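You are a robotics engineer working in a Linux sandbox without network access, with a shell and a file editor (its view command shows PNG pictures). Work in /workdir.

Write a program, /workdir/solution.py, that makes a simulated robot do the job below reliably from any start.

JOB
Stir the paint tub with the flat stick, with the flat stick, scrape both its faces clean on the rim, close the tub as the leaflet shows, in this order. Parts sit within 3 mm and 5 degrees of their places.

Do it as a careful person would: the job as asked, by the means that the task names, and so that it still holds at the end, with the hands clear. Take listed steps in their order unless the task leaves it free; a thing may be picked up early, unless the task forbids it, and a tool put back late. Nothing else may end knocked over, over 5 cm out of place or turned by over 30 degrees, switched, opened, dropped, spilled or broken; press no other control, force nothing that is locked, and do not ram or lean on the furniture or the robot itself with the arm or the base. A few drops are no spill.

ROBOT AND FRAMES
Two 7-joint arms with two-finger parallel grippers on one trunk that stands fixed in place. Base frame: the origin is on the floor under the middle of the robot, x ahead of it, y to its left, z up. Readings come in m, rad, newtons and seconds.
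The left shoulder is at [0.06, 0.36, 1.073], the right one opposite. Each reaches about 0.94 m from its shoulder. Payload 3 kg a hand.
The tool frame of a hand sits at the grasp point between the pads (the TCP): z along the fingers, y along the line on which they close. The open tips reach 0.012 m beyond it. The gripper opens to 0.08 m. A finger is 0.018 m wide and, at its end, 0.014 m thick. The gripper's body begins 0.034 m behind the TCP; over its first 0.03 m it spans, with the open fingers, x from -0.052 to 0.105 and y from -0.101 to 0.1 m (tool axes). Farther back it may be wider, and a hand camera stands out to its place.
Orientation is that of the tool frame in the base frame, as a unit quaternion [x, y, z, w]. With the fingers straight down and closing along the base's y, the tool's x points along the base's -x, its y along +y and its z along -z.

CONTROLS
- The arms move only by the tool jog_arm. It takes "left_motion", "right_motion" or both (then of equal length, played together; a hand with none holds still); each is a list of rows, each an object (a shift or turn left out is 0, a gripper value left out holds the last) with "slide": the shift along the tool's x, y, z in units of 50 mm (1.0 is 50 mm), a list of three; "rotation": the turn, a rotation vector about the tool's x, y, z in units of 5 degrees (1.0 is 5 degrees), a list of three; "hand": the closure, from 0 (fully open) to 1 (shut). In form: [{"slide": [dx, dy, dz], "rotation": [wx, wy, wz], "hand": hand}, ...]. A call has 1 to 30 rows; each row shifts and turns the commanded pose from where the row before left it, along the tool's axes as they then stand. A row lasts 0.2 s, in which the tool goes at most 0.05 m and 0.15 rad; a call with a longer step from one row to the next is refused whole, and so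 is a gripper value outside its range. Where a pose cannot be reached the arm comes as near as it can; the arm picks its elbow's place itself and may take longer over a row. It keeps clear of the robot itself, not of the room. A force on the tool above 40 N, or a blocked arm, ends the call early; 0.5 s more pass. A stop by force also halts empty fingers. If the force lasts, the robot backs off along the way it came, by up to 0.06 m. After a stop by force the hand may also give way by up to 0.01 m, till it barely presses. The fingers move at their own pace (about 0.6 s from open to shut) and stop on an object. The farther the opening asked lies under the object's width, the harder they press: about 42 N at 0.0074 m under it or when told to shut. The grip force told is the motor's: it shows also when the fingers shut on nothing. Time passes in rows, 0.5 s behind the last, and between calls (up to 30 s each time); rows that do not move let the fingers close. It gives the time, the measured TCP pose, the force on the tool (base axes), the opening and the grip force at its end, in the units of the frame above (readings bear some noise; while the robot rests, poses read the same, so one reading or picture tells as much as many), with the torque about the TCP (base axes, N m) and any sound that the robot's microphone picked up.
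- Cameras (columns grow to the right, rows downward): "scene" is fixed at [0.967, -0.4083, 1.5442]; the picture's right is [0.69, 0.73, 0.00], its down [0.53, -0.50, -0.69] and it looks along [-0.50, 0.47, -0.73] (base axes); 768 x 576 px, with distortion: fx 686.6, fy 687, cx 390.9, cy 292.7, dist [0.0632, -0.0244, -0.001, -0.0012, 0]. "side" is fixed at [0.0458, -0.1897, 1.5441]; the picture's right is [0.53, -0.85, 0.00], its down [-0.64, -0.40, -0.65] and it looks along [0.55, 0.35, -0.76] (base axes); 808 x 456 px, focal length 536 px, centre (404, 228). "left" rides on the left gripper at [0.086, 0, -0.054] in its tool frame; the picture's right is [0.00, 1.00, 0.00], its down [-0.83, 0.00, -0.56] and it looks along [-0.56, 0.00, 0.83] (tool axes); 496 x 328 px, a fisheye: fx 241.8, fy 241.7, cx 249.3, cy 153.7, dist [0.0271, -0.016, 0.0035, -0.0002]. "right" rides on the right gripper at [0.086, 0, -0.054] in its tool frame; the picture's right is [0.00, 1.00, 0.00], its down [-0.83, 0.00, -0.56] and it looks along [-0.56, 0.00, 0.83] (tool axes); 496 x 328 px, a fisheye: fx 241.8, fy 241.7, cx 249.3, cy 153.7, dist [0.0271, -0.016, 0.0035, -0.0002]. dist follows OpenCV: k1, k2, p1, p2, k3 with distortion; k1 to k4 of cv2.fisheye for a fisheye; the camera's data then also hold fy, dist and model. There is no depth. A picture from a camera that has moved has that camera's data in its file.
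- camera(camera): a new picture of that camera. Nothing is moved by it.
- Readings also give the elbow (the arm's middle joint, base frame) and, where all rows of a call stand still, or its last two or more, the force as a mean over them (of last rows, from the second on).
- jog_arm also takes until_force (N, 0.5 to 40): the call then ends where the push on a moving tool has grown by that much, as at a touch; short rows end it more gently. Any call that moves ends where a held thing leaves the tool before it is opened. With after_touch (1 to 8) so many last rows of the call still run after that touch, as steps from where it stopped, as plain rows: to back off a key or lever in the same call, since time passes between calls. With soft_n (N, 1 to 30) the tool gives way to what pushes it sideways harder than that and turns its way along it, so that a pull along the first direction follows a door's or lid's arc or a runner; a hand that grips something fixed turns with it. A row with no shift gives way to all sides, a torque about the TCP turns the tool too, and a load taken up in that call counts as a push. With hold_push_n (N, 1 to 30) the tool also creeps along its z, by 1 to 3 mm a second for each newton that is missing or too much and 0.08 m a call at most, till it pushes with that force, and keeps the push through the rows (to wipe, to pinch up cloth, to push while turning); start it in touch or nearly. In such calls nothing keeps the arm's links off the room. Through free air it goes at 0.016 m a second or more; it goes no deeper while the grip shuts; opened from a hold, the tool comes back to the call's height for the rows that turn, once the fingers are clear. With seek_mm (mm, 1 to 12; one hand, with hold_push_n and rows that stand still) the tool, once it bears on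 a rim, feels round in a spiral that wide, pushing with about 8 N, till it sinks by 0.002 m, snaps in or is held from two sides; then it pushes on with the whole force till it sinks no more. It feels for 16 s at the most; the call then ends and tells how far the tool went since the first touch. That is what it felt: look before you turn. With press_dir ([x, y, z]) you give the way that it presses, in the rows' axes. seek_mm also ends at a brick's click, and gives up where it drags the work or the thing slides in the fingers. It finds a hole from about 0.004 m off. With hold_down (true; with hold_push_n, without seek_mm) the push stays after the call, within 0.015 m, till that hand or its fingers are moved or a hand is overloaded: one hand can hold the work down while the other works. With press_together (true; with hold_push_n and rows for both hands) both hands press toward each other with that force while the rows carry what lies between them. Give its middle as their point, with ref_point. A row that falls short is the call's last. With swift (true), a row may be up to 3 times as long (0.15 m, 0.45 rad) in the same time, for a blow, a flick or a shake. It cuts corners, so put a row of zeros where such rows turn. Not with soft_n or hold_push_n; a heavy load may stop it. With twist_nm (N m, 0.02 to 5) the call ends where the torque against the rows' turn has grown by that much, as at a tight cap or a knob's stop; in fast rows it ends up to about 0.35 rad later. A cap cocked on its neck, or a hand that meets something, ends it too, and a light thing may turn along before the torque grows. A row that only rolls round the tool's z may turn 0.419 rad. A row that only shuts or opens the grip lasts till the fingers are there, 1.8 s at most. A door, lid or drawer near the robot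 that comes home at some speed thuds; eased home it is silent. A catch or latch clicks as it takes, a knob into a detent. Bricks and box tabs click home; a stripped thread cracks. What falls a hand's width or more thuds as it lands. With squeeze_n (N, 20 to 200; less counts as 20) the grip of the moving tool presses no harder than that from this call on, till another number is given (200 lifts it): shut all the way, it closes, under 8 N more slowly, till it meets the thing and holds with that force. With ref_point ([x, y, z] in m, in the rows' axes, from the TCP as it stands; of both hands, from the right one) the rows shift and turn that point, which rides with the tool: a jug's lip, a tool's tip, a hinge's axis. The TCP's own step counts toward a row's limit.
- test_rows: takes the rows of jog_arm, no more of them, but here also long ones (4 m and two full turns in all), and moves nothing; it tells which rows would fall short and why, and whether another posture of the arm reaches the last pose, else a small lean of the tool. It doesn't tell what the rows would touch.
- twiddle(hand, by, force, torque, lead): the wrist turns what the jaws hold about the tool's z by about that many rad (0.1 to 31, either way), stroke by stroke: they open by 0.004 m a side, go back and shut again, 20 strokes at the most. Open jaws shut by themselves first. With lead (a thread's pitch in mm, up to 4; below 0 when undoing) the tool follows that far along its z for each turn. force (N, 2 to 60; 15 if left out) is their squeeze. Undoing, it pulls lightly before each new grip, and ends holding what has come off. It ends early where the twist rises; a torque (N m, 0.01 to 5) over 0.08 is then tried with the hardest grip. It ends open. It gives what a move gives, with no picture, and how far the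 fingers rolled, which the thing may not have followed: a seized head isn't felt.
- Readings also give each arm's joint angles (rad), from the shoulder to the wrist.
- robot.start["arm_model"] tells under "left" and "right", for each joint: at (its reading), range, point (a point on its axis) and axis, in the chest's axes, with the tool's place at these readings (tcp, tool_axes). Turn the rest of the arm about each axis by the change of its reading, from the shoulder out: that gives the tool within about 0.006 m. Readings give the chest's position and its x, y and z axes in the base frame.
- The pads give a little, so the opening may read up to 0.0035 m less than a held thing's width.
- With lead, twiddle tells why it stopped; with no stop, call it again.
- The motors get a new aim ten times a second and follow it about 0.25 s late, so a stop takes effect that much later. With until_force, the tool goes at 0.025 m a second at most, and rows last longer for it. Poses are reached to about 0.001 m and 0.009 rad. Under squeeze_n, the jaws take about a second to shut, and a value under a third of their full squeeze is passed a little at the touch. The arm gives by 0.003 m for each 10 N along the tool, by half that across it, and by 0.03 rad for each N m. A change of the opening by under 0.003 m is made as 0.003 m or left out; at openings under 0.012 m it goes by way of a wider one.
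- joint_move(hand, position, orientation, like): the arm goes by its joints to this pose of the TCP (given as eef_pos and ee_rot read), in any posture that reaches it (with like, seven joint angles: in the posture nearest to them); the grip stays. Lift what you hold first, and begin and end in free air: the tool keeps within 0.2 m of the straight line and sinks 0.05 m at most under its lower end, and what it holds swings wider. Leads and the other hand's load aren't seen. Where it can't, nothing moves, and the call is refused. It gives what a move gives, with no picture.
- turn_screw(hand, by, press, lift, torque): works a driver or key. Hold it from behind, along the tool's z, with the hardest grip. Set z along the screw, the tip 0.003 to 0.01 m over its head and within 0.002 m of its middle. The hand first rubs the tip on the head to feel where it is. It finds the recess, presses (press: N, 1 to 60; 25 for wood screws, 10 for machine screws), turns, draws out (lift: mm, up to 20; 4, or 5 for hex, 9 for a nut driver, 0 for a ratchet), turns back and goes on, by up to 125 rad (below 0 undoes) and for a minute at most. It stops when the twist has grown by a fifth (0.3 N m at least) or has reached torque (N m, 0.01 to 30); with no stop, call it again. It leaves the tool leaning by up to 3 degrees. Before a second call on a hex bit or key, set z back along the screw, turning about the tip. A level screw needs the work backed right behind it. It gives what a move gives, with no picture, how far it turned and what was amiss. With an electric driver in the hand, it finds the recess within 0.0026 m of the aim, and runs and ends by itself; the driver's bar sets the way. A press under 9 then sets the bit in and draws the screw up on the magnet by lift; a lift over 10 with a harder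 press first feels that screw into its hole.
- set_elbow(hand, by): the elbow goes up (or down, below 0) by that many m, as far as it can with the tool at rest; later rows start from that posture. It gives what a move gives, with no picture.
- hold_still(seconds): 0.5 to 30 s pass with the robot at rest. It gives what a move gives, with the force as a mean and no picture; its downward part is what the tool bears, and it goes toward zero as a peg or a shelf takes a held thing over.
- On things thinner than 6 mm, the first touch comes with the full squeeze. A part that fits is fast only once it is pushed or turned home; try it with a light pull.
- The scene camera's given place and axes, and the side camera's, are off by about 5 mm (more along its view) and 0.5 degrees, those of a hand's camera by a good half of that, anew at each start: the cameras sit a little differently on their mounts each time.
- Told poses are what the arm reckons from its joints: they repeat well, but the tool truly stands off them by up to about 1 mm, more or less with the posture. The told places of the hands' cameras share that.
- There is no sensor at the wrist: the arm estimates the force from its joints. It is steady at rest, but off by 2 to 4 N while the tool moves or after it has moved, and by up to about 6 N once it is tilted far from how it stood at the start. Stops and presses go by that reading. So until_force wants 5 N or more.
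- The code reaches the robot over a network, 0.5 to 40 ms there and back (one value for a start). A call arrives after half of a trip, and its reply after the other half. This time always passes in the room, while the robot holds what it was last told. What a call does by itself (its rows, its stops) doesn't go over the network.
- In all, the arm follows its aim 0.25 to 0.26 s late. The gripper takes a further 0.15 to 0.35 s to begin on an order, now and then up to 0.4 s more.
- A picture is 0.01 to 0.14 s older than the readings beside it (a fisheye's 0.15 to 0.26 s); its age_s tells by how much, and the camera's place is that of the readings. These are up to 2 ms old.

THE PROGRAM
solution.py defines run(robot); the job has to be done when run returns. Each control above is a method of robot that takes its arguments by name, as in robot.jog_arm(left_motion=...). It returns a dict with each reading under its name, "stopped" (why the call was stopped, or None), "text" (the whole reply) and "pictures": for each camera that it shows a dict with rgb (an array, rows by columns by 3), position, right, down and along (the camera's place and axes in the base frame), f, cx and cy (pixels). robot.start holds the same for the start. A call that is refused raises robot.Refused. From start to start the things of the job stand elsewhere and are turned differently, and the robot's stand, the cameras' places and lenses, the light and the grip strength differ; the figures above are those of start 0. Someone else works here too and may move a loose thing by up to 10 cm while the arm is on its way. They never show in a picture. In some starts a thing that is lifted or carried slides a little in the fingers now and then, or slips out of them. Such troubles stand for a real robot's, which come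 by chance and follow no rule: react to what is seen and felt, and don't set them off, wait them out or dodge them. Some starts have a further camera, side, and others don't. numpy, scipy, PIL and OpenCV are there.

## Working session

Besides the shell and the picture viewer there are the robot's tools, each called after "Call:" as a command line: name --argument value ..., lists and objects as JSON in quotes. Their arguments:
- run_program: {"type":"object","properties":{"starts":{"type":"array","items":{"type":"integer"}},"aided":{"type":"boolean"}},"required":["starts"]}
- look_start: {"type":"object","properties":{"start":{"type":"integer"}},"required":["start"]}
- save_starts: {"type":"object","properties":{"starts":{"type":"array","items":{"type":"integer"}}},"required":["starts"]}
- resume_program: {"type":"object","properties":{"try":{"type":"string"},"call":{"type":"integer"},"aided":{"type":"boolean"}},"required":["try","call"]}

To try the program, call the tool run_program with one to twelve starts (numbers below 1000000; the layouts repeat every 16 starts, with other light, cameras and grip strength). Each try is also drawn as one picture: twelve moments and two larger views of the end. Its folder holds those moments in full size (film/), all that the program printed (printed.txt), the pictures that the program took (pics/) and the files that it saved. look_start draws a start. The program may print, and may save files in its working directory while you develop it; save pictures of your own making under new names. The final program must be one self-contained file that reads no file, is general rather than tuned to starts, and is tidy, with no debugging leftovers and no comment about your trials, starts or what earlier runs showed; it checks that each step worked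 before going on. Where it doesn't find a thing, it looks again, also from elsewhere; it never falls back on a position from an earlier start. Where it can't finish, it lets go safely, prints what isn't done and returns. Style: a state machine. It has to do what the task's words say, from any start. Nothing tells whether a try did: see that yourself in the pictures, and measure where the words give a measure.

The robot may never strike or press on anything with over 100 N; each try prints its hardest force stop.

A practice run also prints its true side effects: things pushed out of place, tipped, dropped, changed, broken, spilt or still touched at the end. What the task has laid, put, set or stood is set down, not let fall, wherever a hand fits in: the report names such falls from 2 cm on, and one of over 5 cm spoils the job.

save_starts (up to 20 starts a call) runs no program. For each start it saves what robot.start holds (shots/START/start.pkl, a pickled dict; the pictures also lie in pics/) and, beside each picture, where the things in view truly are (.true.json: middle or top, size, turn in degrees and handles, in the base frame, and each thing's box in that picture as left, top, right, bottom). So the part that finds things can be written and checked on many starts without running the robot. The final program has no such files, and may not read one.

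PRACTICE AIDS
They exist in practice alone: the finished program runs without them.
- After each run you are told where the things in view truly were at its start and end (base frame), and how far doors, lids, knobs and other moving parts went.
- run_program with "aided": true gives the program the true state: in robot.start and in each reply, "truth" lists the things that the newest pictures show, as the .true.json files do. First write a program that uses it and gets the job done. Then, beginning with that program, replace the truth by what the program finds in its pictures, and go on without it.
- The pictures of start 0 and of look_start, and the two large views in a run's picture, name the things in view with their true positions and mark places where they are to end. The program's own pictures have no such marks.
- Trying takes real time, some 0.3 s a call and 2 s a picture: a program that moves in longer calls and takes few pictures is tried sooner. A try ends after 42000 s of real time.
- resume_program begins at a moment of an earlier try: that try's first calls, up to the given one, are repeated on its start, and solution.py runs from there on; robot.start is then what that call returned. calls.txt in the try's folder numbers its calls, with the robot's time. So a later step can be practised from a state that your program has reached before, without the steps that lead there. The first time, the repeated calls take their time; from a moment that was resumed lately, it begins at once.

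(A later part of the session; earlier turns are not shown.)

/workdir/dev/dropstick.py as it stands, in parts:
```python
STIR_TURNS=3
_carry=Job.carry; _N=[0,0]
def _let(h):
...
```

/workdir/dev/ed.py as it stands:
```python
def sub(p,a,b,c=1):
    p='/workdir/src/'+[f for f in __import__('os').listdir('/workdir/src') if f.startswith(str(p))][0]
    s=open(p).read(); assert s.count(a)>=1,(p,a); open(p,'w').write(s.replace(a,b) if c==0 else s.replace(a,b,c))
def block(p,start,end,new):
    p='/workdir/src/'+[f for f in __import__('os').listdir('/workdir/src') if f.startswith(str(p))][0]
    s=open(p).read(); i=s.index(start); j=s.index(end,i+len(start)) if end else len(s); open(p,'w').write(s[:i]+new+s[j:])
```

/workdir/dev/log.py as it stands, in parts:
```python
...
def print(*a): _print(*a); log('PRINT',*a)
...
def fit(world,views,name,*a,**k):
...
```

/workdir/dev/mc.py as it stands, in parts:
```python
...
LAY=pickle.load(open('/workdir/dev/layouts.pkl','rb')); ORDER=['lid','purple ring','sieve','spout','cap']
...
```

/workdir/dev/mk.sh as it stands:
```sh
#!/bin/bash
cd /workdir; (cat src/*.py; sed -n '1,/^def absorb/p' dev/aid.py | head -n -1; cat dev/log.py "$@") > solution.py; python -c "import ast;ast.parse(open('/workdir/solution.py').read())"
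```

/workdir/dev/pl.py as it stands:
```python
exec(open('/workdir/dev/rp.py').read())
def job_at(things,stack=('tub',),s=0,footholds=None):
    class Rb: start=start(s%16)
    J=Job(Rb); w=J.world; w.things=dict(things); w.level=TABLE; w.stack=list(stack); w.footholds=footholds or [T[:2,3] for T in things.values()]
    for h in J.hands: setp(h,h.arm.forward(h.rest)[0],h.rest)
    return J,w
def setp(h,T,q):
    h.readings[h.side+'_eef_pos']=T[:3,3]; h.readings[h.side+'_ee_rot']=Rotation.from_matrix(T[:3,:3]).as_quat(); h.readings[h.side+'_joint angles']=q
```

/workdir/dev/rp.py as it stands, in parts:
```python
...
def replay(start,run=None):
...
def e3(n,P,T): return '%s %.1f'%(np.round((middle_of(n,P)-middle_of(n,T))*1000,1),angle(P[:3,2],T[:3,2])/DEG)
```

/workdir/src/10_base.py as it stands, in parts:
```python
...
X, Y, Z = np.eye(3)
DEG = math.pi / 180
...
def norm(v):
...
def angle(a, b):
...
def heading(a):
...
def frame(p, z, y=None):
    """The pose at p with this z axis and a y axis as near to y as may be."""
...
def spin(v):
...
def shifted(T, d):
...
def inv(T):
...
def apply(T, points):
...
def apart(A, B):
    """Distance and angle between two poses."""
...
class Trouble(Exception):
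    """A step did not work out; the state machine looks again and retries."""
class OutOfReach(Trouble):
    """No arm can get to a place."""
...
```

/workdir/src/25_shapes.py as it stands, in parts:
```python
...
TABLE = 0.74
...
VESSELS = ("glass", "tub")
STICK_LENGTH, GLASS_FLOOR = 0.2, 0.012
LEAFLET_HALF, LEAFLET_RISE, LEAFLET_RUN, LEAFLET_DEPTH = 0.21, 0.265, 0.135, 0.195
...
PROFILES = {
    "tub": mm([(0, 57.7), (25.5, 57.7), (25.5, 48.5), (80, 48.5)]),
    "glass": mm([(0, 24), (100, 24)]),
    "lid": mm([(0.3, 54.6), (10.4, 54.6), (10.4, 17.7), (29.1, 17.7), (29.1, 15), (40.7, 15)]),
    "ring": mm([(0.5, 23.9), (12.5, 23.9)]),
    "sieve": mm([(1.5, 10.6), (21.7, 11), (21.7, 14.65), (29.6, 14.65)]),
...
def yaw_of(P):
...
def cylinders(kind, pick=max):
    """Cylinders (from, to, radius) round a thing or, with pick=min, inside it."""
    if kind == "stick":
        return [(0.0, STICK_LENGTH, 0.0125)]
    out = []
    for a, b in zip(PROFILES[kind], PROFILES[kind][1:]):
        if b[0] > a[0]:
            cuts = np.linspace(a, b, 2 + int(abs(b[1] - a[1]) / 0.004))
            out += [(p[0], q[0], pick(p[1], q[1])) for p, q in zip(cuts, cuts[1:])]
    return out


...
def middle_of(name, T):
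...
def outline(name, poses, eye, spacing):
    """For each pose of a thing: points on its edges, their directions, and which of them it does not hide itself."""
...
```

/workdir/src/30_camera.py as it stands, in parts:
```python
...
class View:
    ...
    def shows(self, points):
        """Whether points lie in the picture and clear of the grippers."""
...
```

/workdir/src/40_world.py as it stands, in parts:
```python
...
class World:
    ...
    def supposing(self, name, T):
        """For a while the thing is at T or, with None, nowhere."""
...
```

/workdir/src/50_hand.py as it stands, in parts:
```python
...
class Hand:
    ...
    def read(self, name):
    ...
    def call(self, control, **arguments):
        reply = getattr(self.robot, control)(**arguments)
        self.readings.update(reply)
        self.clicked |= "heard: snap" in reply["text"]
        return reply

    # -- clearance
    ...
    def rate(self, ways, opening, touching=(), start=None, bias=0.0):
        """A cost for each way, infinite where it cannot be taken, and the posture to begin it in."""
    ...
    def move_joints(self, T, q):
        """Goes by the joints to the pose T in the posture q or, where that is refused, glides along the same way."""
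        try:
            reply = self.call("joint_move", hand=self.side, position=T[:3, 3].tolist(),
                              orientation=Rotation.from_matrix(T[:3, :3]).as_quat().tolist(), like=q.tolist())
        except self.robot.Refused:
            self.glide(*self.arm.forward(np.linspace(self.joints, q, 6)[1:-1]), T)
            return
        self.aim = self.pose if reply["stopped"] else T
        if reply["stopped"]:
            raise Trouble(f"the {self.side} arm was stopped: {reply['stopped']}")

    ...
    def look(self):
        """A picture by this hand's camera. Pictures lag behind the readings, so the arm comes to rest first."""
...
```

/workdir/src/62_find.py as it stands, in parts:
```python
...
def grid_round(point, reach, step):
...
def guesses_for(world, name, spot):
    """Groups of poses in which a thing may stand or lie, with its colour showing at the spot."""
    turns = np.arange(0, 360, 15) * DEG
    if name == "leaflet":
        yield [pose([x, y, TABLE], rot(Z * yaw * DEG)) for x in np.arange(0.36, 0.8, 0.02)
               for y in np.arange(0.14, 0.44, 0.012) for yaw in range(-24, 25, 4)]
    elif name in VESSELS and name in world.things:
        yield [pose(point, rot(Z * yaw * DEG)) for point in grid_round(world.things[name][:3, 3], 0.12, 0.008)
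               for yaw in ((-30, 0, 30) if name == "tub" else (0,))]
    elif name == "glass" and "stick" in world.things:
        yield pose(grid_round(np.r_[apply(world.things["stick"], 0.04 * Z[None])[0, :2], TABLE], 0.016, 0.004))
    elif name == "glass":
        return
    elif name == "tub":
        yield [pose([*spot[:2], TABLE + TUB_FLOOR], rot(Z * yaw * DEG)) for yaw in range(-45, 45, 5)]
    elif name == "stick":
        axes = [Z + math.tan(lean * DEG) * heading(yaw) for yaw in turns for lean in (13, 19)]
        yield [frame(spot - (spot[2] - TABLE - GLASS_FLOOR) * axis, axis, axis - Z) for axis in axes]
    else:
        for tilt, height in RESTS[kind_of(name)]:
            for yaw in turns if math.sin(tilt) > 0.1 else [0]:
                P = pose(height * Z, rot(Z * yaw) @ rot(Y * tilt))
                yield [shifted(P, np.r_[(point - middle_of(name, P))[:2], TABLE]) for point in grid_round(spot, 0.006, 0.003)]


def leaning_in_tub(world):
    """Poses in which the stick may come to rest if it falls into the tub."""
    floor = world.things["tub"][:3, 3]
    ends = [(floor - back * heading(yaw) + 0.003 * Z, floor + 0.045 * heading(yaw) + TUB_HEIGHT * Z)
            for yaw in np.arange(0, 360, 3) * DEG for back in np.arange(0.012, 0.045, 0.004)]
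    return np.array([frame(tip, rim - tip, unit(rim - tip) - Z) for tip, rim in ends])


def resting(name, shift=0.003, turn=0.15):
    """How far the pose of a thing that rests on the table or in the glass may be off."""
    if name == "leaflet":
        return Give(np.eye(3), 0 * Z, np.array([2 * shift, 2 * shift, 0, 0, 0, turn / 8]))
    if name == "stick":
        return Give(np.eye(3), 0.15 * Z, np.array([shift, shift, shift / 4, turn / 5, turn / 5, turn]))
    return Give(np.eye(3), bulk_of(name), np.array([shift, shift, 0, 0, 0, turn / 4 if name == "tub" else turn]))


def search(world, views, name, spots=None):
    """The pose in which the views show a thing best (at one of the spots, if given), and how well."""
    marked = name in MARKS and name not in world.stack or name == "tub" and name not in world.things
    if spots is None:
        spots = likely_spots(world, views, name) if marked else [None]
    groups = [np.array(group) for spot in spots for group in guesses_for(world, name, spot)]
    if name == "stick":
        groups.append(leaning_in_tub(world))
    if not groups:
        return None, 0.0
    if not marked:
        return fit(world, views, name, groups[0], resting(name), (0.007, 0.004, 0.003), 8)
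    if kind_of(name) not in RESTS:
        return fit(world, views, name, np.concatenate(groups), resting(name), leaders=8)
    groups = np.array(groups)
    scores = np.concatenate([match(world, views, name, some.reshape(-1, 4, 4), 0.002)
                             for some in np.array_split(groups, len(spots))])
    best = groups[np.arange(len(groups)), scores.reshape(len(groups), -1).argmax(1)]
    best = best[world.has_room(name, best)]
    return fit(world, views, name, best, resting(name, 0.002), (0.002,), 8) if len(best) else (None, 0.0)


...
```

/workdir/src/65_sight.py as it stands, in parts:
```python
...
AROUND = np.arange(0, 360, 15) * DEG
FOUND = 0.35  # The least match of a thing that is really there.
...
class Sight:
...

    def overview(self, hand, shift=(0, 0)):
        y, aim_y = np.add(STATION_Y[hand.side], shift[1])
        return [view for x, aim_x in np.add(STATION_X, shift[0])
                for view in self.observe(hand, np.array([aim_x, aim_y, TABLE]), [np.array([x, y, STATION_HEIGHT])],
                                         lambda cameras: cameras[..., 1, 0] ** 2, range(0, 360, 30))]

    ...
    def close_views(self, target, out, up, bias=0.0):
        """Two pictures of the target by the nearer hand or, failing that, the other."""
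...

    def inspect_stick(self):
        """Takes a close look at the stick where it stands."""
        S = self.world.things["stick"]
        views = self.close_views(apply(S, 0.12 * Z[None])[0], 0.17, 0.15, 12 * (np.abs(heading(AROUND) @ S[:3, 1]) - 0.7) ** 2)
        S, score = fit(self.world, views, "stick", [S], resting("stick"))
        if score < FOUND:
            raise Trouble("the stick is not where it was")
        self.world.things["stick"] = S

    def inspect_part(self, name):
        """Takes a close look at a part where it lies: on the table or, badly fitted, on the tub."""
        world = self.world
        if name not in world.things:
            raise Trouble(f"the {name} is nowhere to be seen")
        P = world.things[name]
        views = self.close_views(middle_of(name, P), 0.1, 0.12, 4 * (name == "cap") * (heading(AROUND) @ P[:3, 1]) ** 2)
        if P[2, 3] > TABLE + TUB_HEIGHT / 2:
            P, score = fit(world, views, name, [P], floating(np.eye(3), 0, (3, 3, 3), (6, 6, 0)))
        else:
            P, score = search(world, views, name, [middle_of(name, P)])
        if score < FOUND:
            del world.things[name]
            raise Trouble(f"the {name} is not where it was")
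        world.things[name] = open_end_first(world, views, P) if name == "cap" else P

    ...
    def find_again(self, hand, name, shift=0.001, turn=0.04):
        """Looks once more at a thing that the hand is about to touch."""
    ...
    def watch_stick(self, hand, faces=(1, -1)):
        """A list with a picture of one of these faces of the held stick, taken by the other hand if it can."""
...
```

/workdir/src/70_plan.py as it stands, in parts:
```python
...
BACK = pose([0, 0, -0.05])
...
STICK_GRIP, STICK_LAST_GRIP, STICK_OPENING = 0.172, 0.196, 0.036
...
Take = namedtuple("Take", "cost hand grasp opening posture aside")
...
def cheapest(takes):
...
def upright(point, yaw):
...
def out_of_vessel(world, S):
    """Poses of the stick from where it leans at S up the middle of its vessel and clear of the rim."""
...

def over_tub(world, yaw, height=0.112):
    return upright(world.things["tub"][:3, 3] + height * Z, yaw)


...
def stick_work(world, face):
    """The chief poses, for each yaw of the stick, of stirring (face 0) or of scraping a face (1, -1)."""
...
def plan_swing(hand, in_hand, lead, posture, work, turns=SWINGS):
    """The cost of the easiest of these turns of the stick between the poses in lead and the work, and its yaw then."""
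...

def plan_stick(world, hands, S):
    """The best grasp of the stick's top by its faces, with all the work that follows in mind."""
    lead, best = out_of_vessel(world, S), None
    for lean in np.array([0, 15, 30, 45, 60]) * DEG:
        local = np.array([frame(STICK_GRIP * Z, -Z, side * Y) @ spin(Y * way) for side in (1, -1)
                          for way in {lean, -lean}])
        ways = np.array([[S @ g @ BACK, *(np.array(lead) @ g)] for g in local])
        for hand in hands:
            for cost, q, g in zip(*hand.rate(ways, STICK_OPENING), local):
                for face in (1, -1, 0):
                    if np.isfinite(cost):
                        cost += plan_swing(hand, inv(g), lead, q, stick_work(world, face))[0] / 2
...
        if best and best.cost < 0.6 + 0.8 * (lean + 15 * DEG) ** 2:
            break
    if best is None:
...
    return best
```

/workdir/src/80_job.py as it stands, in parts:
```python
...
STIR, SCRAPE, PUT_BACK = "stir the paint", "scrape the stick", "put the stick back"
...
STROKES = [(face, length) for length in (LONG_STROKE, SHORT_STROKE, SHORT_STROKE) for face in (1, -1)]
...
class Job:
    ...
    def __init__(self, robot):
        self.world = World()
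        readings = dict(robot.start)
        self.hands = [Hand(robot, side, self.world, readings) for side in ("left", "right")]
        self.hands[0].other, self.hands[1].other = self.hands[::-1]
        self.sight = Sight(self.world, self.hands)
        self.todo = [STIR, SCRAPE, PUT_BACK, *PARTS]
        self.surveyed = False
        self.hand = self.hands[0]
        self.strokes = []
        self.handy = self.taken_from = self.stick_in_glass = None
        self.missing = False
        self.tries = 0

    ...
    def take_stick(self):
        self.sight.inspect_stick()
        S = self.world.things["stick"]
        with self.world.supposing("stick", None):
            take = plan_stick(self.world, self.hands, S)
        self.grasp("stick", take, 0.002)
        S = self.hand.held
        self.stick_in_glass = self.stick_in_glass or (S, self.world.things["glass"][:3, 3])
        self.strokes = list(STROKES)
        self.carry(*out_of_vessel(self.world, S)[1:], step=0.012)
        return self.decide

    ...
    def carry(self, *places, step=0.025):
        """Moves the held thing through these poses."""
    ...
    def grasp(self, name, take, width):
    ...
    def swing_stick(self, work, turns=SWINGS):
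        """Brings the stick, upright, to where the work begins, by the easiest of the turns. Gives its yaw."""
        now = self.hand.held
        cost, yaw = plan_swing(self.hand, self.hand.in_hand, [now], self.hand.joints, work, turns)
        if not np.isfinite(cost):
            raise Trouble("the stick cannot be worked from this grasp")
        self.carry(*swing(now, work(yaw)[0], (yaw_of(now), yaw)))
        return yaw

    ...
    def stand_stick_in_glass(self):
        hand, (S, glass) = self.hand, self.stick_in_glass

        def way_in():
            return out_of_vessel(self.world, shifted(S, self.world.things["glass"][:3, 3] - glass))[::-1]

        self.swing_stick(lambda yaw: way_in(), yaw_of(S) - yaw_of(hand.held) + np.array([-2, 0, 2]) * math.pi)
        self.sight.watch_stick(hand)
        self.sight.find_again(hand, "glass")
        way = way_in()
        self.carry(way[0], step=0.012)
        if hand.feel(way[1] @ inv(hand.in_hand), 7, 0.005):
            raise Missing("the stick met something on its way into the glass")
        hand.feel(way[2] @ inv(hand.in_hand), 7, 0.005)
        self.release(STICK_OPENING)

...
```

View /workdir/my/m.png

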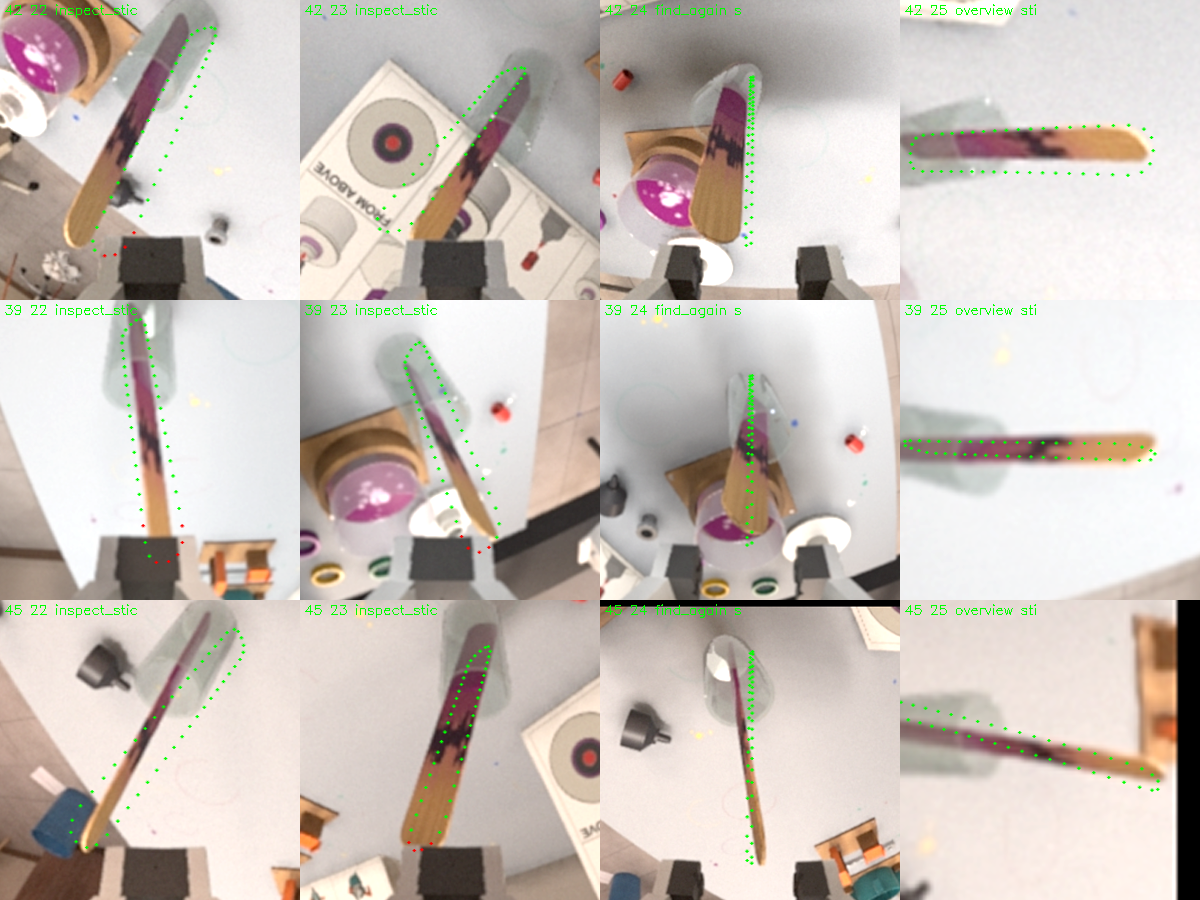

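```bash
cd /workdir && python - <<'E'
exec(open('dev/ed.py').read())
sub(62,'''        axes = [Z + math.tan(lean * DEG) * heading(yaw) for yaw in turns for lean in (13, 19)]
        yield [frame(spot - (spot[2] - TABLE - GLASS_FLOOR) * axis, axis, axis - Z) for axis in axes]
''','''        axes = [axis for axis in grid_round(Z, 0.35, 0.05) if norm(axis - Z) < 0.37]
        yield [frame(spot - (spot[2] - TABLE - GLASS_FLOOR) * axis, axis, heading(yaw))
               for axis in axes for yaw in turns[:12:2]]
''')
sub(62,'''def resting(name, shift=0.003''','''def twisted(S):
    """Poses of the stick near S, with every twist about its length."""
    return np.concatenate([shifted(S @ spin(np.outer(np.arange(0, 180, 10) * DEG, Z)), shift)
                           for shift in grid_round(0 * Z, 0.006, 0.003)])


def resting(name, shift=0.003''')
E
cat > /tmp/t6.py <<'E'
exec(open('/workdir/dev/rp.py').read())
ims=[];lab=[]
for s in eval(sys.argv[1]):
    R=replay(s,34); k=0; n=0
    while k<len(R) and n<5:
        if all(r['tag'].startswith('overview') for r in R[k:k+6]) and len(R[k:k+6])==6:
            rs=R[k:k+6]; w=R[max(k,12)]['w']; w.things.pop('stick',None); T=rs[-1]['truth']['stick']; t0=time.time(); n+=1
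            if k==0:
                for r in rs: r['h'].camera_error=R[6]['errors'][r['side']]
            vs=[r['v'] for r in rs]
            P,sc=search(w,vs,'stick'); o='%d #%d far %.2f %s %.0fs'%(s,k,sc,e3('stick',P,T),time.time()-t0)
            P,sc=fit(w,vs,'stick',twisted(P),resting('stick'),leaders=6); o+=' again %.2f %s'%(sc,e3('stick',P,T))
            cl=[r for r in R[k+6:k+8] if r['tag'].startswith('inspect_stick')]
            if len(cl)==2:
                P2,s2=fit(w,[r['v'] for r in cl],'stick',twisted(P),resting('stick'),leaders=6); o+=' | close %.2f %s dtwist %.0f'%(s2,e3('stick',P2,T),math.acos(abs(P[:3,1]@P2[:3,1]))/DEG)
            print(o,'lean %.0f'%(angle(T[:3,2],Z)/DEG),flush=True); k+=6
        else: k+=1
E
export OMP_NUM_THREADS=1; (python /tmp/t6.py 33,35,42 > /tmp/a0 & python /tmp/t6.py 37,39,45 > /tmp/a1; wait); cat /tmp/a0 /tmp/a1
```

```text
33 #0 far 0.74 [-0.1 -0.7 -0.1] 0.2 2s again 0.74 [-0.1 -0.6 -0. ] 0.2 lean 14
33 #16 far 0.06 [361.5 -20.4  -4.2] 20.4 2s again 0.06 [370.6 -17.9  -4.7] 23.9 lean 1
33 #22 far 0.38 [407.5 -64.6  -0.5] 21.0 3s again 0.36 [405.5 -65.   -0.1] 21.1 lean 1
33 #28 far 0.76 [-0.2  0.6 -1.1] 8.9 3s again 0.76 [-0.2  0.6 -0.7] 8.9 lean 1
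35 #0 far 0.72 [ 1.  -1.1 -0.5] 0.2 3s again 0.72 [ 1.  -1.2 -0.8] 0.2 lean 14
35 #16 far 0.70 [ 1.2 -1.5 -0.8] 13.2 3s again 0.71 [ 1.4 -1.7  0.8] 13.1 | close 0.84 [ 1.1 -1.5  0.1] 13.2 dtwist 2 lean 1
35 #26 far 0.67 [ 1.2 -0.5 -0.2] 0.5 2s again 0.66 [ 1.2 -0.6 -0.4] 0.4 | close 0.77 [ 1.2 -0.8 -0.2] 0.3 dtwist 3 lean 21
35 #47 far 0.53 [-0.8 -1.7 -1.3] 2.4 2s again 0.54 [ 1.6 -0.1 -0.6] 0.6 | close 0.67 [-0.3 -1.5 -1.8] 1.2 dtwist 11 lean 53
35 #73 far 0.71 [ 0.8 -1.  -0.4] 0.1 2s again 0.72 [ 0.8 -1.2 -0.7] 0.1 lean 21
42 #0 far 0.77 [ 0.8 -1.9 -3.4] 0.4 2s again 0.77 [ 1.1 -1.5 -2.2] 0.2 lean 14
42 #16 far 0.75 [-0.3 -0.3 -1.9] 8.3 2s again 0.75 [-0.3 -0.3 -1.6] 8.1 | close 0.79 [-0.8 -0.2 -1.4] 8.7 dtwist 5 lean 0
42 #25 far 0.74 [-0.7  0.2 -2.2] 8.5 2s again 0.74 [-0.7  0.1 -1.9] 8.4 | close 0.77 [-1.6  0.6 -1.7] 9.3 dtwist 5 lean 0
42 #34 far 0.73 [-0.5 -0.7 -2.2] 8.6 2s again 0.73 [-0.4 -0.8 -1.2] 8.5 | close 0.78 [-0.8 -2.  -1.7] 8.8 dtwist 6 lean 0
42 #43 far 0.74 [-0.4 -0.4 -2.5] 7.9 2s again 0.74 [-0.4 -0.4 -1.9] 7.8 | close 0.75 [-0.4 -2.2 -1.8] 7.7 dtwist 5 lean 1
37 #0 far 0.78 [ 0.3 -1.  -2. ] 0.2 3s again 0.78 [ 0.3 -1.  -2.2] 0.2 lean 14
37 #16 far 0.01 [-183.8   98.   -27.7] 42.5 2s again 0.09 [-196.5   90.4  -29.6] 42.5 lean 0
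37 #22 far 0.33 [353.3 139.3  -3.6] 21.1 3s again 0.33 [352.6 138.8  -5. ] 21.9 lean 0
37 #28 far 0.10 [-302.3  120.3   -5. ] 25.2 3s again 0.11 [-302.8  118.9   -6.2] 25.4 lean 0
39 #0 far 0.72 [ 2.2 -1.3 -2.2] 0.6 2s again 0.72 [ 2.3 -1.3 -2.7] 0.6 lean 14
39 #16 far 0.73 [0.3 0.3 0.4] 12.0 3s again 0.73 [0.2 0.2 0. ] 12.0 | close 0.78 [-0.6 -0.3 -0.4] 11.8 dtwist 1 lean 0
39 #25 far 0.73 [0.3 0.4 0.5] 11.9 3s again 0.73 [ 0.2  0.3 -0.2] 12.0 | close 0.83 [-0.4 -0.4 -0.4] 12.1 dtwist 1 lean 0
39 #35 far 0.77 [ 0.7 -0.3 -0.7] 0.3 2s again 0.77 [ 0.6 -0.3 -0.8] 0.3 | close 0.76 [ 0.5 -0.5 -0.1] 0.8 dtwist 6 lean 21
39 #50 far 0.57 [ 1.5  1.4 -1.2] 2.7 3s again 0.57 [ 1.7  1.5 -1.3] 2.7 | close 0.57 [-0.5 -0.8 -3.2] 4.8 dtwist 18 lean 53
45 #0 far 0.79 [ 0.7 -1.1 -1.6] 0.3 2s again 0.79 [ 0.6 -1.2 -2. ] 0.3 lean 14
45 #16 far 0.78 [ 0.7 -0.3 -1.5] 12.9 3s again 0.79 [ 0.6 -0.3 -1.5] 12.7 | close 0.83 [ 0.4 -0.8  0. ] 13.3 dtwist 5 lean 1
45 #32 far 0.77 [ 0.8 -0.1 -1.4] 15.3 3s again 0.77 [ 0.6 -0.1 -1.5] 15.3 | close 0.84 [ 0.5 -1.  -0.5] 15.2 dtwist 3 lean 3
45 #50 far 0.61 [ 0.9  0.7 -3.7] 104.1 3s again 0.61 [ 0.6  0.4 -2.5] 104.6 | close 0.65 [ 0.3 -0.1 -1.9] 103.7 dtwist 1 lean 53
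```

```bash
cd /workdir && python - <<'E'
exec(open('dev/ed.py').read())
block(62,'def leaning_in_tub','def resting(','''def leaning_in(world, vessel):
    """Poses in which the stick may come to rest in a vessel: its tip on the floor, an edge or both on the rim."""
    foot, (height, radius), poses = world.things[vessel][:3, 3], PROFILES[vessel][-1], []
    floor = foot + (GLASS_FLOOR if vessel == "glass" else 0.003) * Z
    for yaw, twist, back in itertools.product(range(0, 360, 6), np.arange(0, 180, 30) * DEG, np.linspace(0.1, 0.9, 6)):
        out = math.sqrt(radius ** 2 - (STICK_HALF * math.cos(twist)) ** 2) - STICK_HALF * math.sin(twist) - 0.003
        tip, rim = floor - back * radius * heading(yaw * DEG), foot + out * heading(yaw * DEG) + height * Z
        poses.append(frame(tip, rim - tip, -Z) @ spin(Z * twist))
    return np.array(poses)


''')
sub(62,'''        groups.append(leaning_in_tub(world))
''','''        groups += [leaning_in(world, vessel) for vessel in VESSELS if vessel in world.things]
''')
sub(25,'STICK_LENGTH, GLASS_FLOOR = 0.2, 0.012','STICK_LENGTH, STICK_HALF, GLASS_FLOOR = 0.2, 0.0125, 0.012')
sub(25,'[(0.0, STICK_LENGTH, 0.0125)]','[(0.0, STICK_LENGTH, STICK_HALF)]')
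block(65,'    def inspect_stick','        views = self.close_views(middle_of(name, P)','''    def last_seen(self, name):
        if name not in self.world.things:
            raise Trouble(f"the {name} is nowhere to be seen")
        return self.world.things[name]

    def inspect_stick(self):
        """Takes a close look at the stick where it stands."""
        S = self.last_seen("stick")
        middle, top = apply(S, np.outer([0.12, 0.17], Z))
        views = self.close_views(middle, 0.17, 0.15, 12 * (np.abs(heading(AROUND) @ S[:3, 0]) - 0.7) ** 2)
        S, score = search(self.world, views, "stick", [top])
        if score < FOUND:
            del self.world.things["stick"]
            raise Trouble("the stick is not where it was")
        self.world.things["stick"] = S

    def inspect_part(self, name):
        """Takes a close look at a part where it lies: on the table or, badly fitted, on the tub."""
        world, P = self.world, self.last_seen(name)
''')
sub(70,'''def over_tub(''','''def into_glass(world, home, yaw):
    """Poses of the stick at this yaw from over the glass to leaning in it, as nearly as may be like it did at home."""
    turn = yaw - yaw_of(home)
    flips = round(turn / math.pi) * math.pi
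    return out_of_vessel(world, upright(world.things["glass"][:3, 3], turn - flips) @ home @ spin(Z * flips))[::-1]


def over_tub(''')
block(80,'''        hand, (S, glass) = self.hand, self.stick_in_glass''','''        self.carry(way[0], step=0.012)''','''        hand, way_in = self.hand, functools.partial(into_glass, self.world, self.stick_home)
        try:
            yaw = self.swing_stick(way_in, yaw_of(self.stick_home) - yaw_of(hand.held) + np.arange(-2, 3) * math.pi)
        except OutOfReach:
            yaw = self.swing_stick(way_in)
        self.sight.watch_stick(hand)
        self.sight.find_again(hand, "glass")
        way = way_in(yaw)
''')
sub(80,'raise Trouble("the stick cannot be worked','raise OutOfReach("the stick cannot be worked')
sub(80,'self.stick_in_glass = None','self.stick_home = None')
sub(80,'''        self.stick_in_glass = self.stick_in_glass or (S, self.world.things["glass"][:3, 3])
''','''        if self.stick_home is None:
            self.stick_home = shifted(S, -self.world.things["glass"][:3, 3])
''')
sub(50,'''        reply = getattr(self.robot, control)(**arguments)
''','''        try:
            reply = getattr(self.robot, control)(**arguments)
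        except self.robot.Refused as refusal:
            raise OutOfReach(f"the robot refused a move: {refusal}") from refusal
''')
sub(50,'''        except self.robot.Refused:
            self.glide''','''        except OutOfReach:
            self.glide''')
E
cat > /tmp/t6.py <<'E'
exec(open('/workdir/dev/rp.py').read())
ims=[];lab=[]
for s,run in eval(sys.argv[1]):
    R=replay(s,run); k=0; n=0
    while k<len(R) and n<(5 if run==34 else 1):
        if all(r['tag'].startswith('overview') for r in R[k:k+6]) and len(R[k:k+6])==6:
            rs=R[k:k+6]; w=R[max(k,12)]['w']; w.things.pop('stick',None); T=rs[-1]['truth']['stick']; t0=time.time(); n+=1
            if k==0:
                for r in rs: r['h'].camera_error=R[6]['errors'][r['side']]
                g=w.things.pop('glass')
            vs=[r['v'] for r in rs]; tw=lambda P: math.acos(min(1,abs(P[:3,1]@T[:3,1])))/DEG; d=lambda P:1000*norm(middle_of('stick',P)-middle_of('stick',T))
            P,sc=search(w,vs,'stick'); o='%d #%d far %.2f %.1fmm %.0fdeg'%(s,k,sc,d(P),tw(P))
            if k==0: w.things['glass']=g
            cl=[r for r in R[max(k+6,12):][:2] if r['tag'].startswith('inspect_stick')]
            if len(cl)==2:
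                P2,s2=search(w,[r['v'] for r in cl],'stick',apply(P,0.17*Z[None])); o+=' | close %.2f %.1fmm %.0fdeg'%(s2,d(P2),tw(P2))
            print(o,'lean %.0f'%(angle(T[:3,2],Z)/DEG),flush=True); k+=6
        else: k+=1
E
export OMP_NUM_THREADS=1; (python /tmp/t6.py "[(s,34) for s in (33,35,42)]+[(s,27) for s in (66,68,70,72)]" > /tmp/a0 & python /tmp/t6.py "[(s,34) for s in (37,39,45)]+[(s,28) for s in (73,75,76,78,79,80)]" > /tmp/a1; wait); cat /tmp/a0 /tmp/a1
```

```text
33 #0 far 0.74 0.7mm 0deg | close 0.79 0.6mm 4deg lean 14
33 #16 far 0.60 1.4mm 86deg lean 1
33 #22 far 0.74 2.3mm 86deg lean 1
33 #28 far 0.76 1.1mm 88deg lean 1
35 #0 far 0.72 1.6mm 1deg | close 0.80 1.3mm 1deg lean 14
35 #16 far 0.71 2.3mm 85deg | close 0.84 1.8mm 89deg lean 1
35 #26 far 0.67 1.6mm 0deg | close 0.77 1.4mm 3deg lean 21
35 #47 far 0.33 7.1mm 3deg | close 0.58 6.2mm 6deg lean 53
35 #73 far 0.71 1.5mm 2deg lean 21
42 #0 far 0.77 3.9mm 2deg | close 0.79 3.3mm 3deg lean 14
42 #16 far 0.75 0.9mm 84deg | close 0.79 3.0mm 90deg lean 0
42 #25 far 0.74 0.9mm 89deg | close 0.78 2.8mm 86deg lean 0
42 #34 far 0.73 1.3mm 89deg | close 0.80 3.1mm 84deg lean 0
42 #43 far 0.74 1.8mm 87deg | close 0.79 2.9mm 82deg lean 1
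66 #0 far 0.65 1.7mm 1deg | close 0.79 2.0mm 4deg lean 14
68 #0 far 0.76 4.0mm 2deg | close 0.84 1.4mm 3deg lean 14
70 #0 far 0.65 1.7mm 1deg | close 0.81 2.0mm 4deg lean 14
72 #0 far 0.73 2.7mm 1deg | close 0.83 0.9mm 1deg lean 14
37 #0 far 0.78 2.3mm 2deg | close 0.83 1.1mm 4deg lean 14
37 #16 far 0.73 0.5mm 86deg lean 0
37 #22 far 0.79 0.6mm 90deg lean 0
37 #28 far 0.65 0.8mm 89deg lean 0
39 #0 far 0.72 3.3mm 1deg | close 0.82 1.3mm 2deg lean 14
39 #16 far 0.73 0.3mm 88deg | close 0.78 0.6mm 89deg lean 0
39 #25 far 0.73 0.7mm 89deg | close 0.83 0.9mm 90deg lean 0
39 #35 far 0.77 1.0mm 3deg | close 0.76 0.8mm 3deg lean 21
39 #50 far 0.56 2.4mm 3deg | close 0.51 8.3mm 5deg lean 53
45 #0 far 0.79 2.1mm 3deg | close 0.82 0.3mm 1deg lean 14
45 #16 far 0.78 1.4mm 80deg | close 0.84 1.1mm 84deg lean 1
45 #32 far 0.77 1.3mm 74deg | close 0.84 1.2mm 77deg lean 3
45 #50 far 0.60 3.2mm 77deg | close 0.51 6.0mm 78deg lean 53
73 #0 far 0.78 4.1mm 1deg | close 0.82 1.2mm 3deg lean 14
75 #0 far 0.72 2.6mm 1deg | close 0.83 1.9mm 3deg lean 14
76 #0 far 0.77 0.6mm 1deg | close 0.79 2.8mm 5deg lean 14
78 #0 far 0.75 5.4mm 1deg | close 0.82 0.7mm 0deg lean 14
79 #0 far 0.74 1.3mm 2deg | close 0.85 1.8mm 2deg lean 14
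80 #0 far 0.73 1.4mm 1deg | close 0.83 0.5mm 3deg lean 14
```

```bash
cd /workdir && python - <<'E'
exec(open('dev/ed.py').read())
sub(62,'''    floor = foot + (GLASS_FLOOR if vessel == "glass" else 0.003) * Z
''','''    floor = foot + TIP_HEIGHT * Z
''')
sub(62,'GLASS_FLOOR','TIP_HEIGHT',0)
sub(25,'STICK_LENGTH, STICK_HALF, GLASS_FLOOR = 0.2, 0.0125, 0.012','''STICK_LENGTH, STICK_HALF = 0.2, 0.0125
TIP_HEIGHT = 0.012  # Of the stick's tip over the foot of the vessel that it leans in.''')
E
grep -n GLASS_FLOOR src/*; export OMP_NUM_THREADS=1; (python /tmp/t6.py "[(s,34) for s in (35,)]" > /tmp/a0 & python /tmp/t6.py "[(s,34) for s in (39,45)]" > /tmp/a1; wait); cat /tmp/a0 /tmp/a1 | grep "lean 53"; dev/mk.sh dev/dropstick.py
```

```text
35 #47 far 0.54 1.6mm 3deg | close 0.66 2.2mm 3deg lean 53
39 #50 far 0.57 0.7mm 2deg | close 0.45 2.9mm 2deg lean 53
45 #50 far 0.62 1.1mm 75deg | close 0.49 3.4mm 79deg lean 53
```

```bash
cd /workdir && python - <<'E'
exec(open('dev/ed.py').read())
sub(80,'''        self.strokes = list(STROKES)
        self.carry(*out_of_vessel''','''        if self.todo[0] == PUT_BACK:  # It has fallen into the paint again.
            self.todo.insert(0, SCRAPE)
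        self.strokes = list(STROKES)
        self.carry(*out_of_vessel''')
E
sed -i 's/^STIR_TURNS=3/STIR_TURNS=8/' dev/dropstick.py; dev/mk.sh dev/dropstick.py
```

```text
(no output)
```

Call:
run_program --starts '[33,34,37,42,45]' --aided true

```text
start 33: the program ran to its end; ended at 572 s after 342 calls; force stops 0; side effects: none; picture: runs/035_start33/film.png
truly, at the start (base frame, m): flat stick middle [0.61, 0.157, 0.849], turned -89.0 degrees; paint tub middle [0.51, 0.018, 0.786], turned 0.0 degrees; purple ring middle [0.426, 0.146, 0.746], turned 44.0 degrees; sieve middle [0.66, -0.087, 0.755], turned -91.0 degrees; tub lid middle [0.349, -0.099, 0.76], turned -83.0 degrees; spout middle [0.807, -0.066, 0.76], turned 177.0 degrees; spout cap middle [0.773, 0.062, 0.748], turned 60.0 degrees; leaflet middle [0.451, 0.318, 0.873], turned 5.0 degrees; drip glass middle [0.61, 0.14, 0.79], turned 1.0 degrees
truly, at the end (base frame, m): flat stick middle [0.609, 0.157, 0.849], turned -90.0 degrees; paint tub middle [0.51, 0.018, 0.786], turned 0.0 degrees; purple ring middle [0.426, 0.146, 0.746], turned 44.0 degrees; sieve middle [0.66, -0.087, 0.755], turned -91.0 degrees; tub lid middle [0.349, -0.099, 0.76], turned -83.0 degrees; spout middle [0.807, -0.066, 0.76], turned 177.0 degrees; spout cap middle [0.773, 0.062, 0.748], turned 60.0 degrees
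Trying again: dropped by the harness.
Trying again: dropped by the harness.
Trying again: dropped by the harness.
The paint is stirred, the stick is scraped and the tub is closed.

start 34: the program ran to its end; ended at 626 s after 350 calls; force stops 0; side effects: none; picture: runs/035_start34/film.png
truly, at the start (base frame, m): flat stick middle [0.797, 0.105, 0.849], turned -73.0 degrees; paint tub middle [0.66, 0.068, 0.786], turned 0.0 degrees; purple ring middle [0.779, -0.059, 0.746], turned 153.0 degrees; sieve middle [0.667, -0.057, 0.755], turned -94.0 degrees; tub lid middle [0.466, -0.066, 0.76], turned 112.0 degrees; spout middle [0.511, 0.087, 0.76], turned 61.0 degrees; spout cap middle [0.545, 0.163, 0.748], turned -99.0 degrees; leaflet middle [0.674, 0.381, 0.873], turned 12.0 degrees; yellow ring middle [0.475, 0.183, 0.746], turned 0.0 degrees
truly, at the end (base frame, m): flat stick middle [0.677, 0.037, 0.82], turned 125.0 degrees; paint tub middle [0.659, 0.067, 0.786], turned 1.0 degrees; purple ring middle [0.779, -0.059, 0.746], turned 153.0 degrees; sieve middle [0.667, -0.057, 0.755], turned -94.0 degrees; tub lid middle [0.466, -0.066, 0.76], turned 112.0 degrees; spout middle [0.511, 0.087, 0.76], turned 61.0 degrees; spout cap middle [0.545, 0.163, 0.748], turned -99.0 degrees
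Trying again: dropped by the harness.
Trying again: dropped by the harness.
Trying again: the paint is not even yet.
Trying again: dropped by the harness.
Trying again: the stick cannot be worked from this grasp.
Trying again: the stick cannot be worked from this grasp.
Trying again: the stick cannot be worked from this grasp.
Trying again: the stick cannot be worked from this grasp.
Trying again: the stick cannot be worked from this grasp.
Trying again: the stick cannot be worked from this grasp.
Trying again: the stick cannot be worked from this grasp.
Trying again: the stick cannot be worked from this grasp.
Not done: put the stick back

start 37: the program ran to its end; ended at 585 s after 354 calls; force stops 0; side effects: none; picture: runs/035_start37/film.png
truly, at the start (base frame, m): flat stick middle [0.647, -0.044, 0.849], turned -93.0 degrees; paint tub middle [0.51, 0.018, 0.786], turned 0.0 degrees; purple ring middle [0.389, -0.043, 0.746], turned 96.0 degrees; sieve middle [0.735, 0.012, 0.755], turned 51.0 degrees; tub lid middle [0.529, -0.123, 0.76], turned 87.0 degrees; spout middle [0.816, -0.049, 0.76], turned -123.0 degrees; spout cap middle [0.428, 0.114, 0.748], turned 17.0 degrees; leaflet middle [0.558, 0.335, 0.873], turned 15.0 degrees; drip glass middle [0.646, -0.062, 0.79], turned -3.0 degrees
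truly, at the end (base frame, m): flat stick middle [0.648, -0.045, 0.845], turned -96.0 degrees; paint tub middle [0.509, 0.017, 0.786], turned -1.0 degrees; purple ring middle [0.389, -0.043, 0.746], turned 96.0 degrees; sieve middle [0.735, 0.012, 0.755], turned 51.0 degrees; tub lid middle [0.529, -0.123, 0.76], turned 87.0 degrees; spout middle [0.816, -0.049, 0.76], turned -123.0 degrees; spout cap middle [0.428, 0.114, 0.748], turned 17.0 degrees
Trying again: dropped by the harness.
Trying again: dropped by the harness.
Trying again: dropped by the harness.
The paint is stirred, the stick is scraped and the tub is closed.

start 42: the program ran to its end; ended at 672 s after 414 calls; force stops 0; side effects: none; picture: runs/035_start42/film.png
truly, at the start (base frame, m): flat stick middle [0.658, 0.191, 0.849], turned -127.0 degrees; paint tub middle [0.56, 0.068, 0.786], turned 0.0 degrees; purple ring middle [0.38, -0.001, 0.746], turned -44.0 degrees; sieve middle [0.855, -0.011, 0.755], turned -138.0 degrees; tub lid middle [0.547, -0.081, 0.76], turned -16.0 degrees; spout middle [0.738, -0.067, 0.76], turned 26.0 degrees; spout cap middle [0.515, 0.2, 0.748], turned -147.0 degrees; leaflet middle [0.542, 0.373, 0.873], turned 1.0 degrees; drip glass middle [0.648, 0.177, 0.79], turned -37.0 degrees; yellow ring middle [0.375, 0.183, 0.746], turned 0.0 degrees; green ring middle [0.335, 0.103, 0.746], turned 0.0 degrees
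truly, at the end (base frame, m): flat stick middle [0.663, 0.168, 0.847], turned 152.0 degrees; paint tub middle [0.561, 0.067, 0.786], turned 0.0 degrees; purple ring middle [0.38, -0.001, 0.746], turned -44.0 degrees; sieve middle [0.855, -0.011, 0.755], turned -138.0 degrees; tub lid middle [0.547, -0.081, 0.76], turned -16.0 degrees; spout middle [0.738, -0.067, 0.76], turned 26.0 degrees; spout cap middle [0.515, 0.2, 0.748], turned -147.0 degrees
Trying again: dropped by the harness.
Trying again: dropped by the harness.
Trying again: dropped by the harness.
Trying again: the tub is not seen where it was.
Trying again: the glass is not seen where it was.
The paint is stirred, the stick is scraped and the tub is closed.

start 45: the program ran to its end; ended at 300 s after 197 calls; force stops 0; side effects: none; picture: runs/035_start45/film.png
truly, at the start (base frame, m): flat stick middle [0.832, 0.144, 0.849], turned -123.0 degrees; paint tub middle [0.66, 0.068, 0.786], turned 0.0 degrees; purple ring middle [0.554, 0.121, 0.746], turned -108.0 degrees; sieve middle [0.736, -0.098, 0.755], turned -30.0 degrees; tub lid middle [0.497, -0.074, 0.76], turned 130.0 degrees; spout middle [0.842, 0.02, 0.76], turned 36.0 degrees; spout cap middle [0.733, 0.163, 0.748], turned -138.0 degrees; leaflet middle [0.663, 0.347, 0.873], turned 6.0 degrees; yellow ring middle [0.475, 0.183, 0.746], turned 0.0 degrees; green ring middle [0.435, 0.103, 0.746], turned 0.0 degrees; drip glass middle [0.822, 0.13, 0.79], turned -33.0 degrees
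truly, at the end (base frame, m): flat stick middle [0.839, 0.133, 0.846], turned -170.0 degrees; paint tub middle [0.66, 0.068, 0.786], turned 0.0 degrees; purple ring middle [0.554, 0.121, 0.746], turned -108.0 degrees; sieve middle [0.736, -0.098, 0.755], turned -30.0 degrees; tub lid middle [0.497, -0.074, 0.76], turned 130.0 degrees; spout middle [0.842, 0.02, 0.76], turned 36.0 degrees; spout cap middle [0.733, 0.163, 0.748], turned -138.0 degrees
Trying again: dropped by the harness.
Trying again: no hand can work the stick from where it stands.
Trying again: no hand can work the stick from where it stands.
Trying again: no hand can work the stick from where it stands.
Trying again: no hand can work the stick from where it stands.
Trying again: no hand can work the stick from where it stands.
Trying again: no hand can work the stick from where it stands.
Trying again: no hand can work the stick from where it stands.
Not done: stir the paint, scrape the stick, put the stick back
```

```bash
cd /workdir && python - <<'E'
exec(open('dev/ed.py').read())
block(70,'def plan_stick','','''def plan_stick_grasp(world, hands, S, home):
    """The best grasp of the stick's top by its faces, with all the work that follows in mind; or None."""
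    lead, best = out_of_vessel(world, S), None
    works = [stick_work(world, face) for face in (1, -1, 0)] + [functools.partial(into_glass, world, home)]
    for lean in np.array([0, 15, 30, 45, 60]) * DEG:
        local = np.array([frame(STICK_GRIP * Z, -Z, side * Y) @ spin(Y * way) for side in (1, -1)
                          for way in {lean, -lean}])
        ways = np.array([[S @ g @ BACK, *(np.array(lead) @ g)] for g in local])
        for hand in hands:
            for cost, q, g in zip(*hand.rate(ways, STICK_OPENING), local):
                for work in works:
                    if np.isfinite(cost):
                        cost += plan_swing(hand, inv(g), lead, q, work)[0] / 2
                best = cheapest([best, Take(cost + 0.8 * lean ** 2, hand, g, STICK_OPENING, q, 0 * X)])
        if best and best.cost < 0.6 + 0.8 * (lean + 15 * DEG) ** 2:
            break
    return best


def plan_stick(world, hands, S, home):
    """A grasp of the stick at S, and its pose once gripped: if need be, the closing jaws twist it a little."""
    for twist in (0, 20, -20, 35, -35):
        gripped = S @ spin(Z * twist * DEG)
        take = plan_stick_grasp(world, hands, gripped, home)
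        if take:
            return take, gripped
    raise OutOfReach("no hand can work the stick from where it stands")
''')
block(80,'''        S = self.world.things["stick"]
        with self.world.supposing''','''        if self.todo[0] == PUT_BACK:  # It''','''        S = self.world.things["stick"]
        if self.stick_home is None:
            self.stick_home = shifted(S, -self.world.things["glass"][:3, 3])
        with self.world.supposing("stick", None):
            take, S = plan_stick(self.world, self.hands, S, self.stick_home)
        self.world.things["stick"] = S
        self.grasp("stick", take, 0.002)
''')
sub(80,'self.carry(*out_of_vessel(self.world, S)[1:]','self.carry(*out_of_vessel(self.world, self.hand.held)[1:]')
E
cat > /tmp/t7.py <<'E'
__name__='x'
exec(open('/workdir/dev/mc.py').read())
for s in eval(sys.argv[1]):
    J,w=job_at(LAY[s],['tub'],s); S0=w.things.pop('stick'); home=shifted(S0,-w.things['glass'][:3,3]); L=leaning_in(w,'glass').reshape(60,6,6,4,4); o=[]
    for S in [S0]+[L[i,0,4] for i in range(0,60,8)]+[L[i,3,2] for i in range(0,60,15)]:
        try: t,G=plan_stick(w,J.hands,S,home); o.append('%s%.1f/%d'%(t.hand.side[0],t.cost,apart(S,G)[1]/DEG+.5))
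        except Trouble: o.append('FAIL')
    print(s,np.round(w.things['glass'][:2,3],2),*o,flush=True)
E
export OMP_NUM_THREADS=1; (python /tmp/t7.py 13,6,3 > /tmp/a0 & python /tmp/t7.py 2,4,8 > /tmp/a1; wait); cat /tmp/a0 /tmp/a1
```

```text
13 [0.82 0.13] l0.3/0 FAIL l3.9/20 l1.0/0 l0.3/0 l0.3/0 l0.2/0 l0.4/0 l1.0/35 l1.6/0 l0.9/0 l0.3/0 l0.3/20
6 [0.79 0.05] l0.3/0 l6.4/20 l1.0/0 l0.3/0 l0.5/0 l0.3/0 l0.2/0 r0.4/0 r1.0/0 l0.6/0 l0.4/0 l0.3/0 r0.7/0
3 [0.67 0.01] l0.0/0 l0.4/0 l0.0/0 l0.1/0 l0.2/0 l0.0/0 l0.0/0 r0.1/0 r0.2/0 l0.1/0 l0.1/0 l0.1/0 l0.1/0
2 [0.8  0.09] l0.3/0 l1.6/20 l0.8/0 l0.3/0 l0.2/0 l0.3/0 l0.2/0 l0.4/0 r1.2/20 l0.7/0 l0.3/0 l0.3/0 l1.0/0
4 [0.79 0.1 ] l0.1/0 l1.4/20 l0.1/0 l0.1/0 l0.2/0 l0.1/0 l0.1/0 l0.4/0 r1.1/20 l0.2/0 l0.2/0 l0.1/0 l0.2/0
8 [0.78 0.21] l0.2/0 l1.3/20 l0.2/0 l0.1/0 l0.3/0 l0.2/0 l0.1/0 l0.3/0 l0.6/20 l0.2/0 l0.2/0 l0.2/0 l0.1/0
```

```bash
cd /workdir && python - <<'E'
import glob
fs=sorted(glob.glob('src/*.py'))
for k,f in enumerate(fs):
    s=open(f).read().strip('\n')
    if k==0 and not s.startswith('"""'):
        s='''"""Stirs the paint, scrapes the stick clean on the tub's rim and closes the tub as the leaflet shows.

The hands' cameras find every thing by matching its outline. One hand stirs, scrapes and stands the stick back in
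its glass while the other watches. Then the lid, the ring of the leaflet's colour, the sieve, the spout and the cap
are fitted in turn. Job, at the end of this file, is the state machine; each step is checked by sight, touch or
sound, and one that did not work is tried again after a new look.
"""

'''+s
    open(f,'w').write(s+('\n\n\n' if k<len(fs)-1 else '\n'))
E
cat src/*.py > /tmp/s.py; awk 'length>120{print FILENAME":"FNR": "$0}' src/*.py; python -m pyflakes /tmp/s.py 2>&1 | head; python - <<'E'
import ast,re
s=open('/tmp/s.py').read(); t=ast.parse(s)
names=[n.name for n in ast.walk(t) if isinstance(n,(ast.FunctionDef,ast.ClassDef))]+[x.id for n in t.body if isinstance(n,ast.Assign) for x in ast.walk(n.targets[0]) if isinstance(x,ast.Name)]
print([n for n in names if len(re.findall(r'\b'+n+r'\b',s))<2])
E
```

```text
src/25_shapes.py:25: RIMS = {"tub": mm([(25.5, 49.7)]), "lid": mm([(40.7, 12)]), "ring": mm([(0.5, 19.4), (12.5, 19.4)]), "sieve": mm([(29.6, 8.25)])}
src/25_shapes.py:39: FINGER_BOXES = mm([[(-9.5, 1.2, -10), (9.5, 14.5, 12.5)], [(-10, 5, -20), (10, 24, 0)], [(-11, 12, -36), (11, 36, -14)]])
src/50_hand.py:174:         """The clearance that routes in joint space (each a row of postures) have to spare; less will do at tight ends."""
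src/60_fit.py:103:         scores = np.concatenate([match(world, views, name, some, blur) for some in np.array_split(poses, 1 + len(poses) // 600)])
src/60_fit.py:105:         tries = moved(poses[:, None], give, random.normal(0, blur / blurs[0], (len(poses), 160 // len(poses), 6)) * give.spread)
src/62_find.py:4: TABLE_TOP = np.stack(np.meshgrid(np.arange(0.2, 0.99, CELL), np.arange(-0.28, 0.36, CELL), TABLE, indexing="ij"), -1)[:, :, 0]
src/62_find.py:5: RING_COLOURS = {"purple ring": (-0.19, 0.43, 0.4), "green ring": (-0.36, -0.44, -0.21), "yellow ring": (0.2, 0.22, -0.68)}
src/62_find.py:30:         means.append(cv2.filter2D(colours * seen[..., None], -1, kernel) / np.where(count > 0.4 * kernel.sum(), count, np.nan))
src/62_find.py:88:                 yield [shifted(P, np.r_[(point - middle_of(name, P))[:2], TABLE]) for point in grid_round(spot, 0.006, 0.003)]
src/62_find.py:178:         points = apply(S, np.array([[x, 0, z] for x in np.linspace(-0.006, 0.006, 5) for z in np.arange(low, high, 0.002)]))
src/70_plan.py:45:     sound = np.flatnonzero(fits & (rise < 0.009 + 0.005 * np.abs(G[:, 2, 0])) & (G[:, 2, 2] < -0.5) & (np.abs(G[:, 2, 1]) < 0.45))
src/80_job.py:324:             self.swing_stick(lambda yaw: [over_tub(self.world, yaw, 0.14)], SWINGS[(facing > 0.5) & (np.abs(SWINGS) > 0.5)])
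python3.13: No module named pyflakes
[]
```

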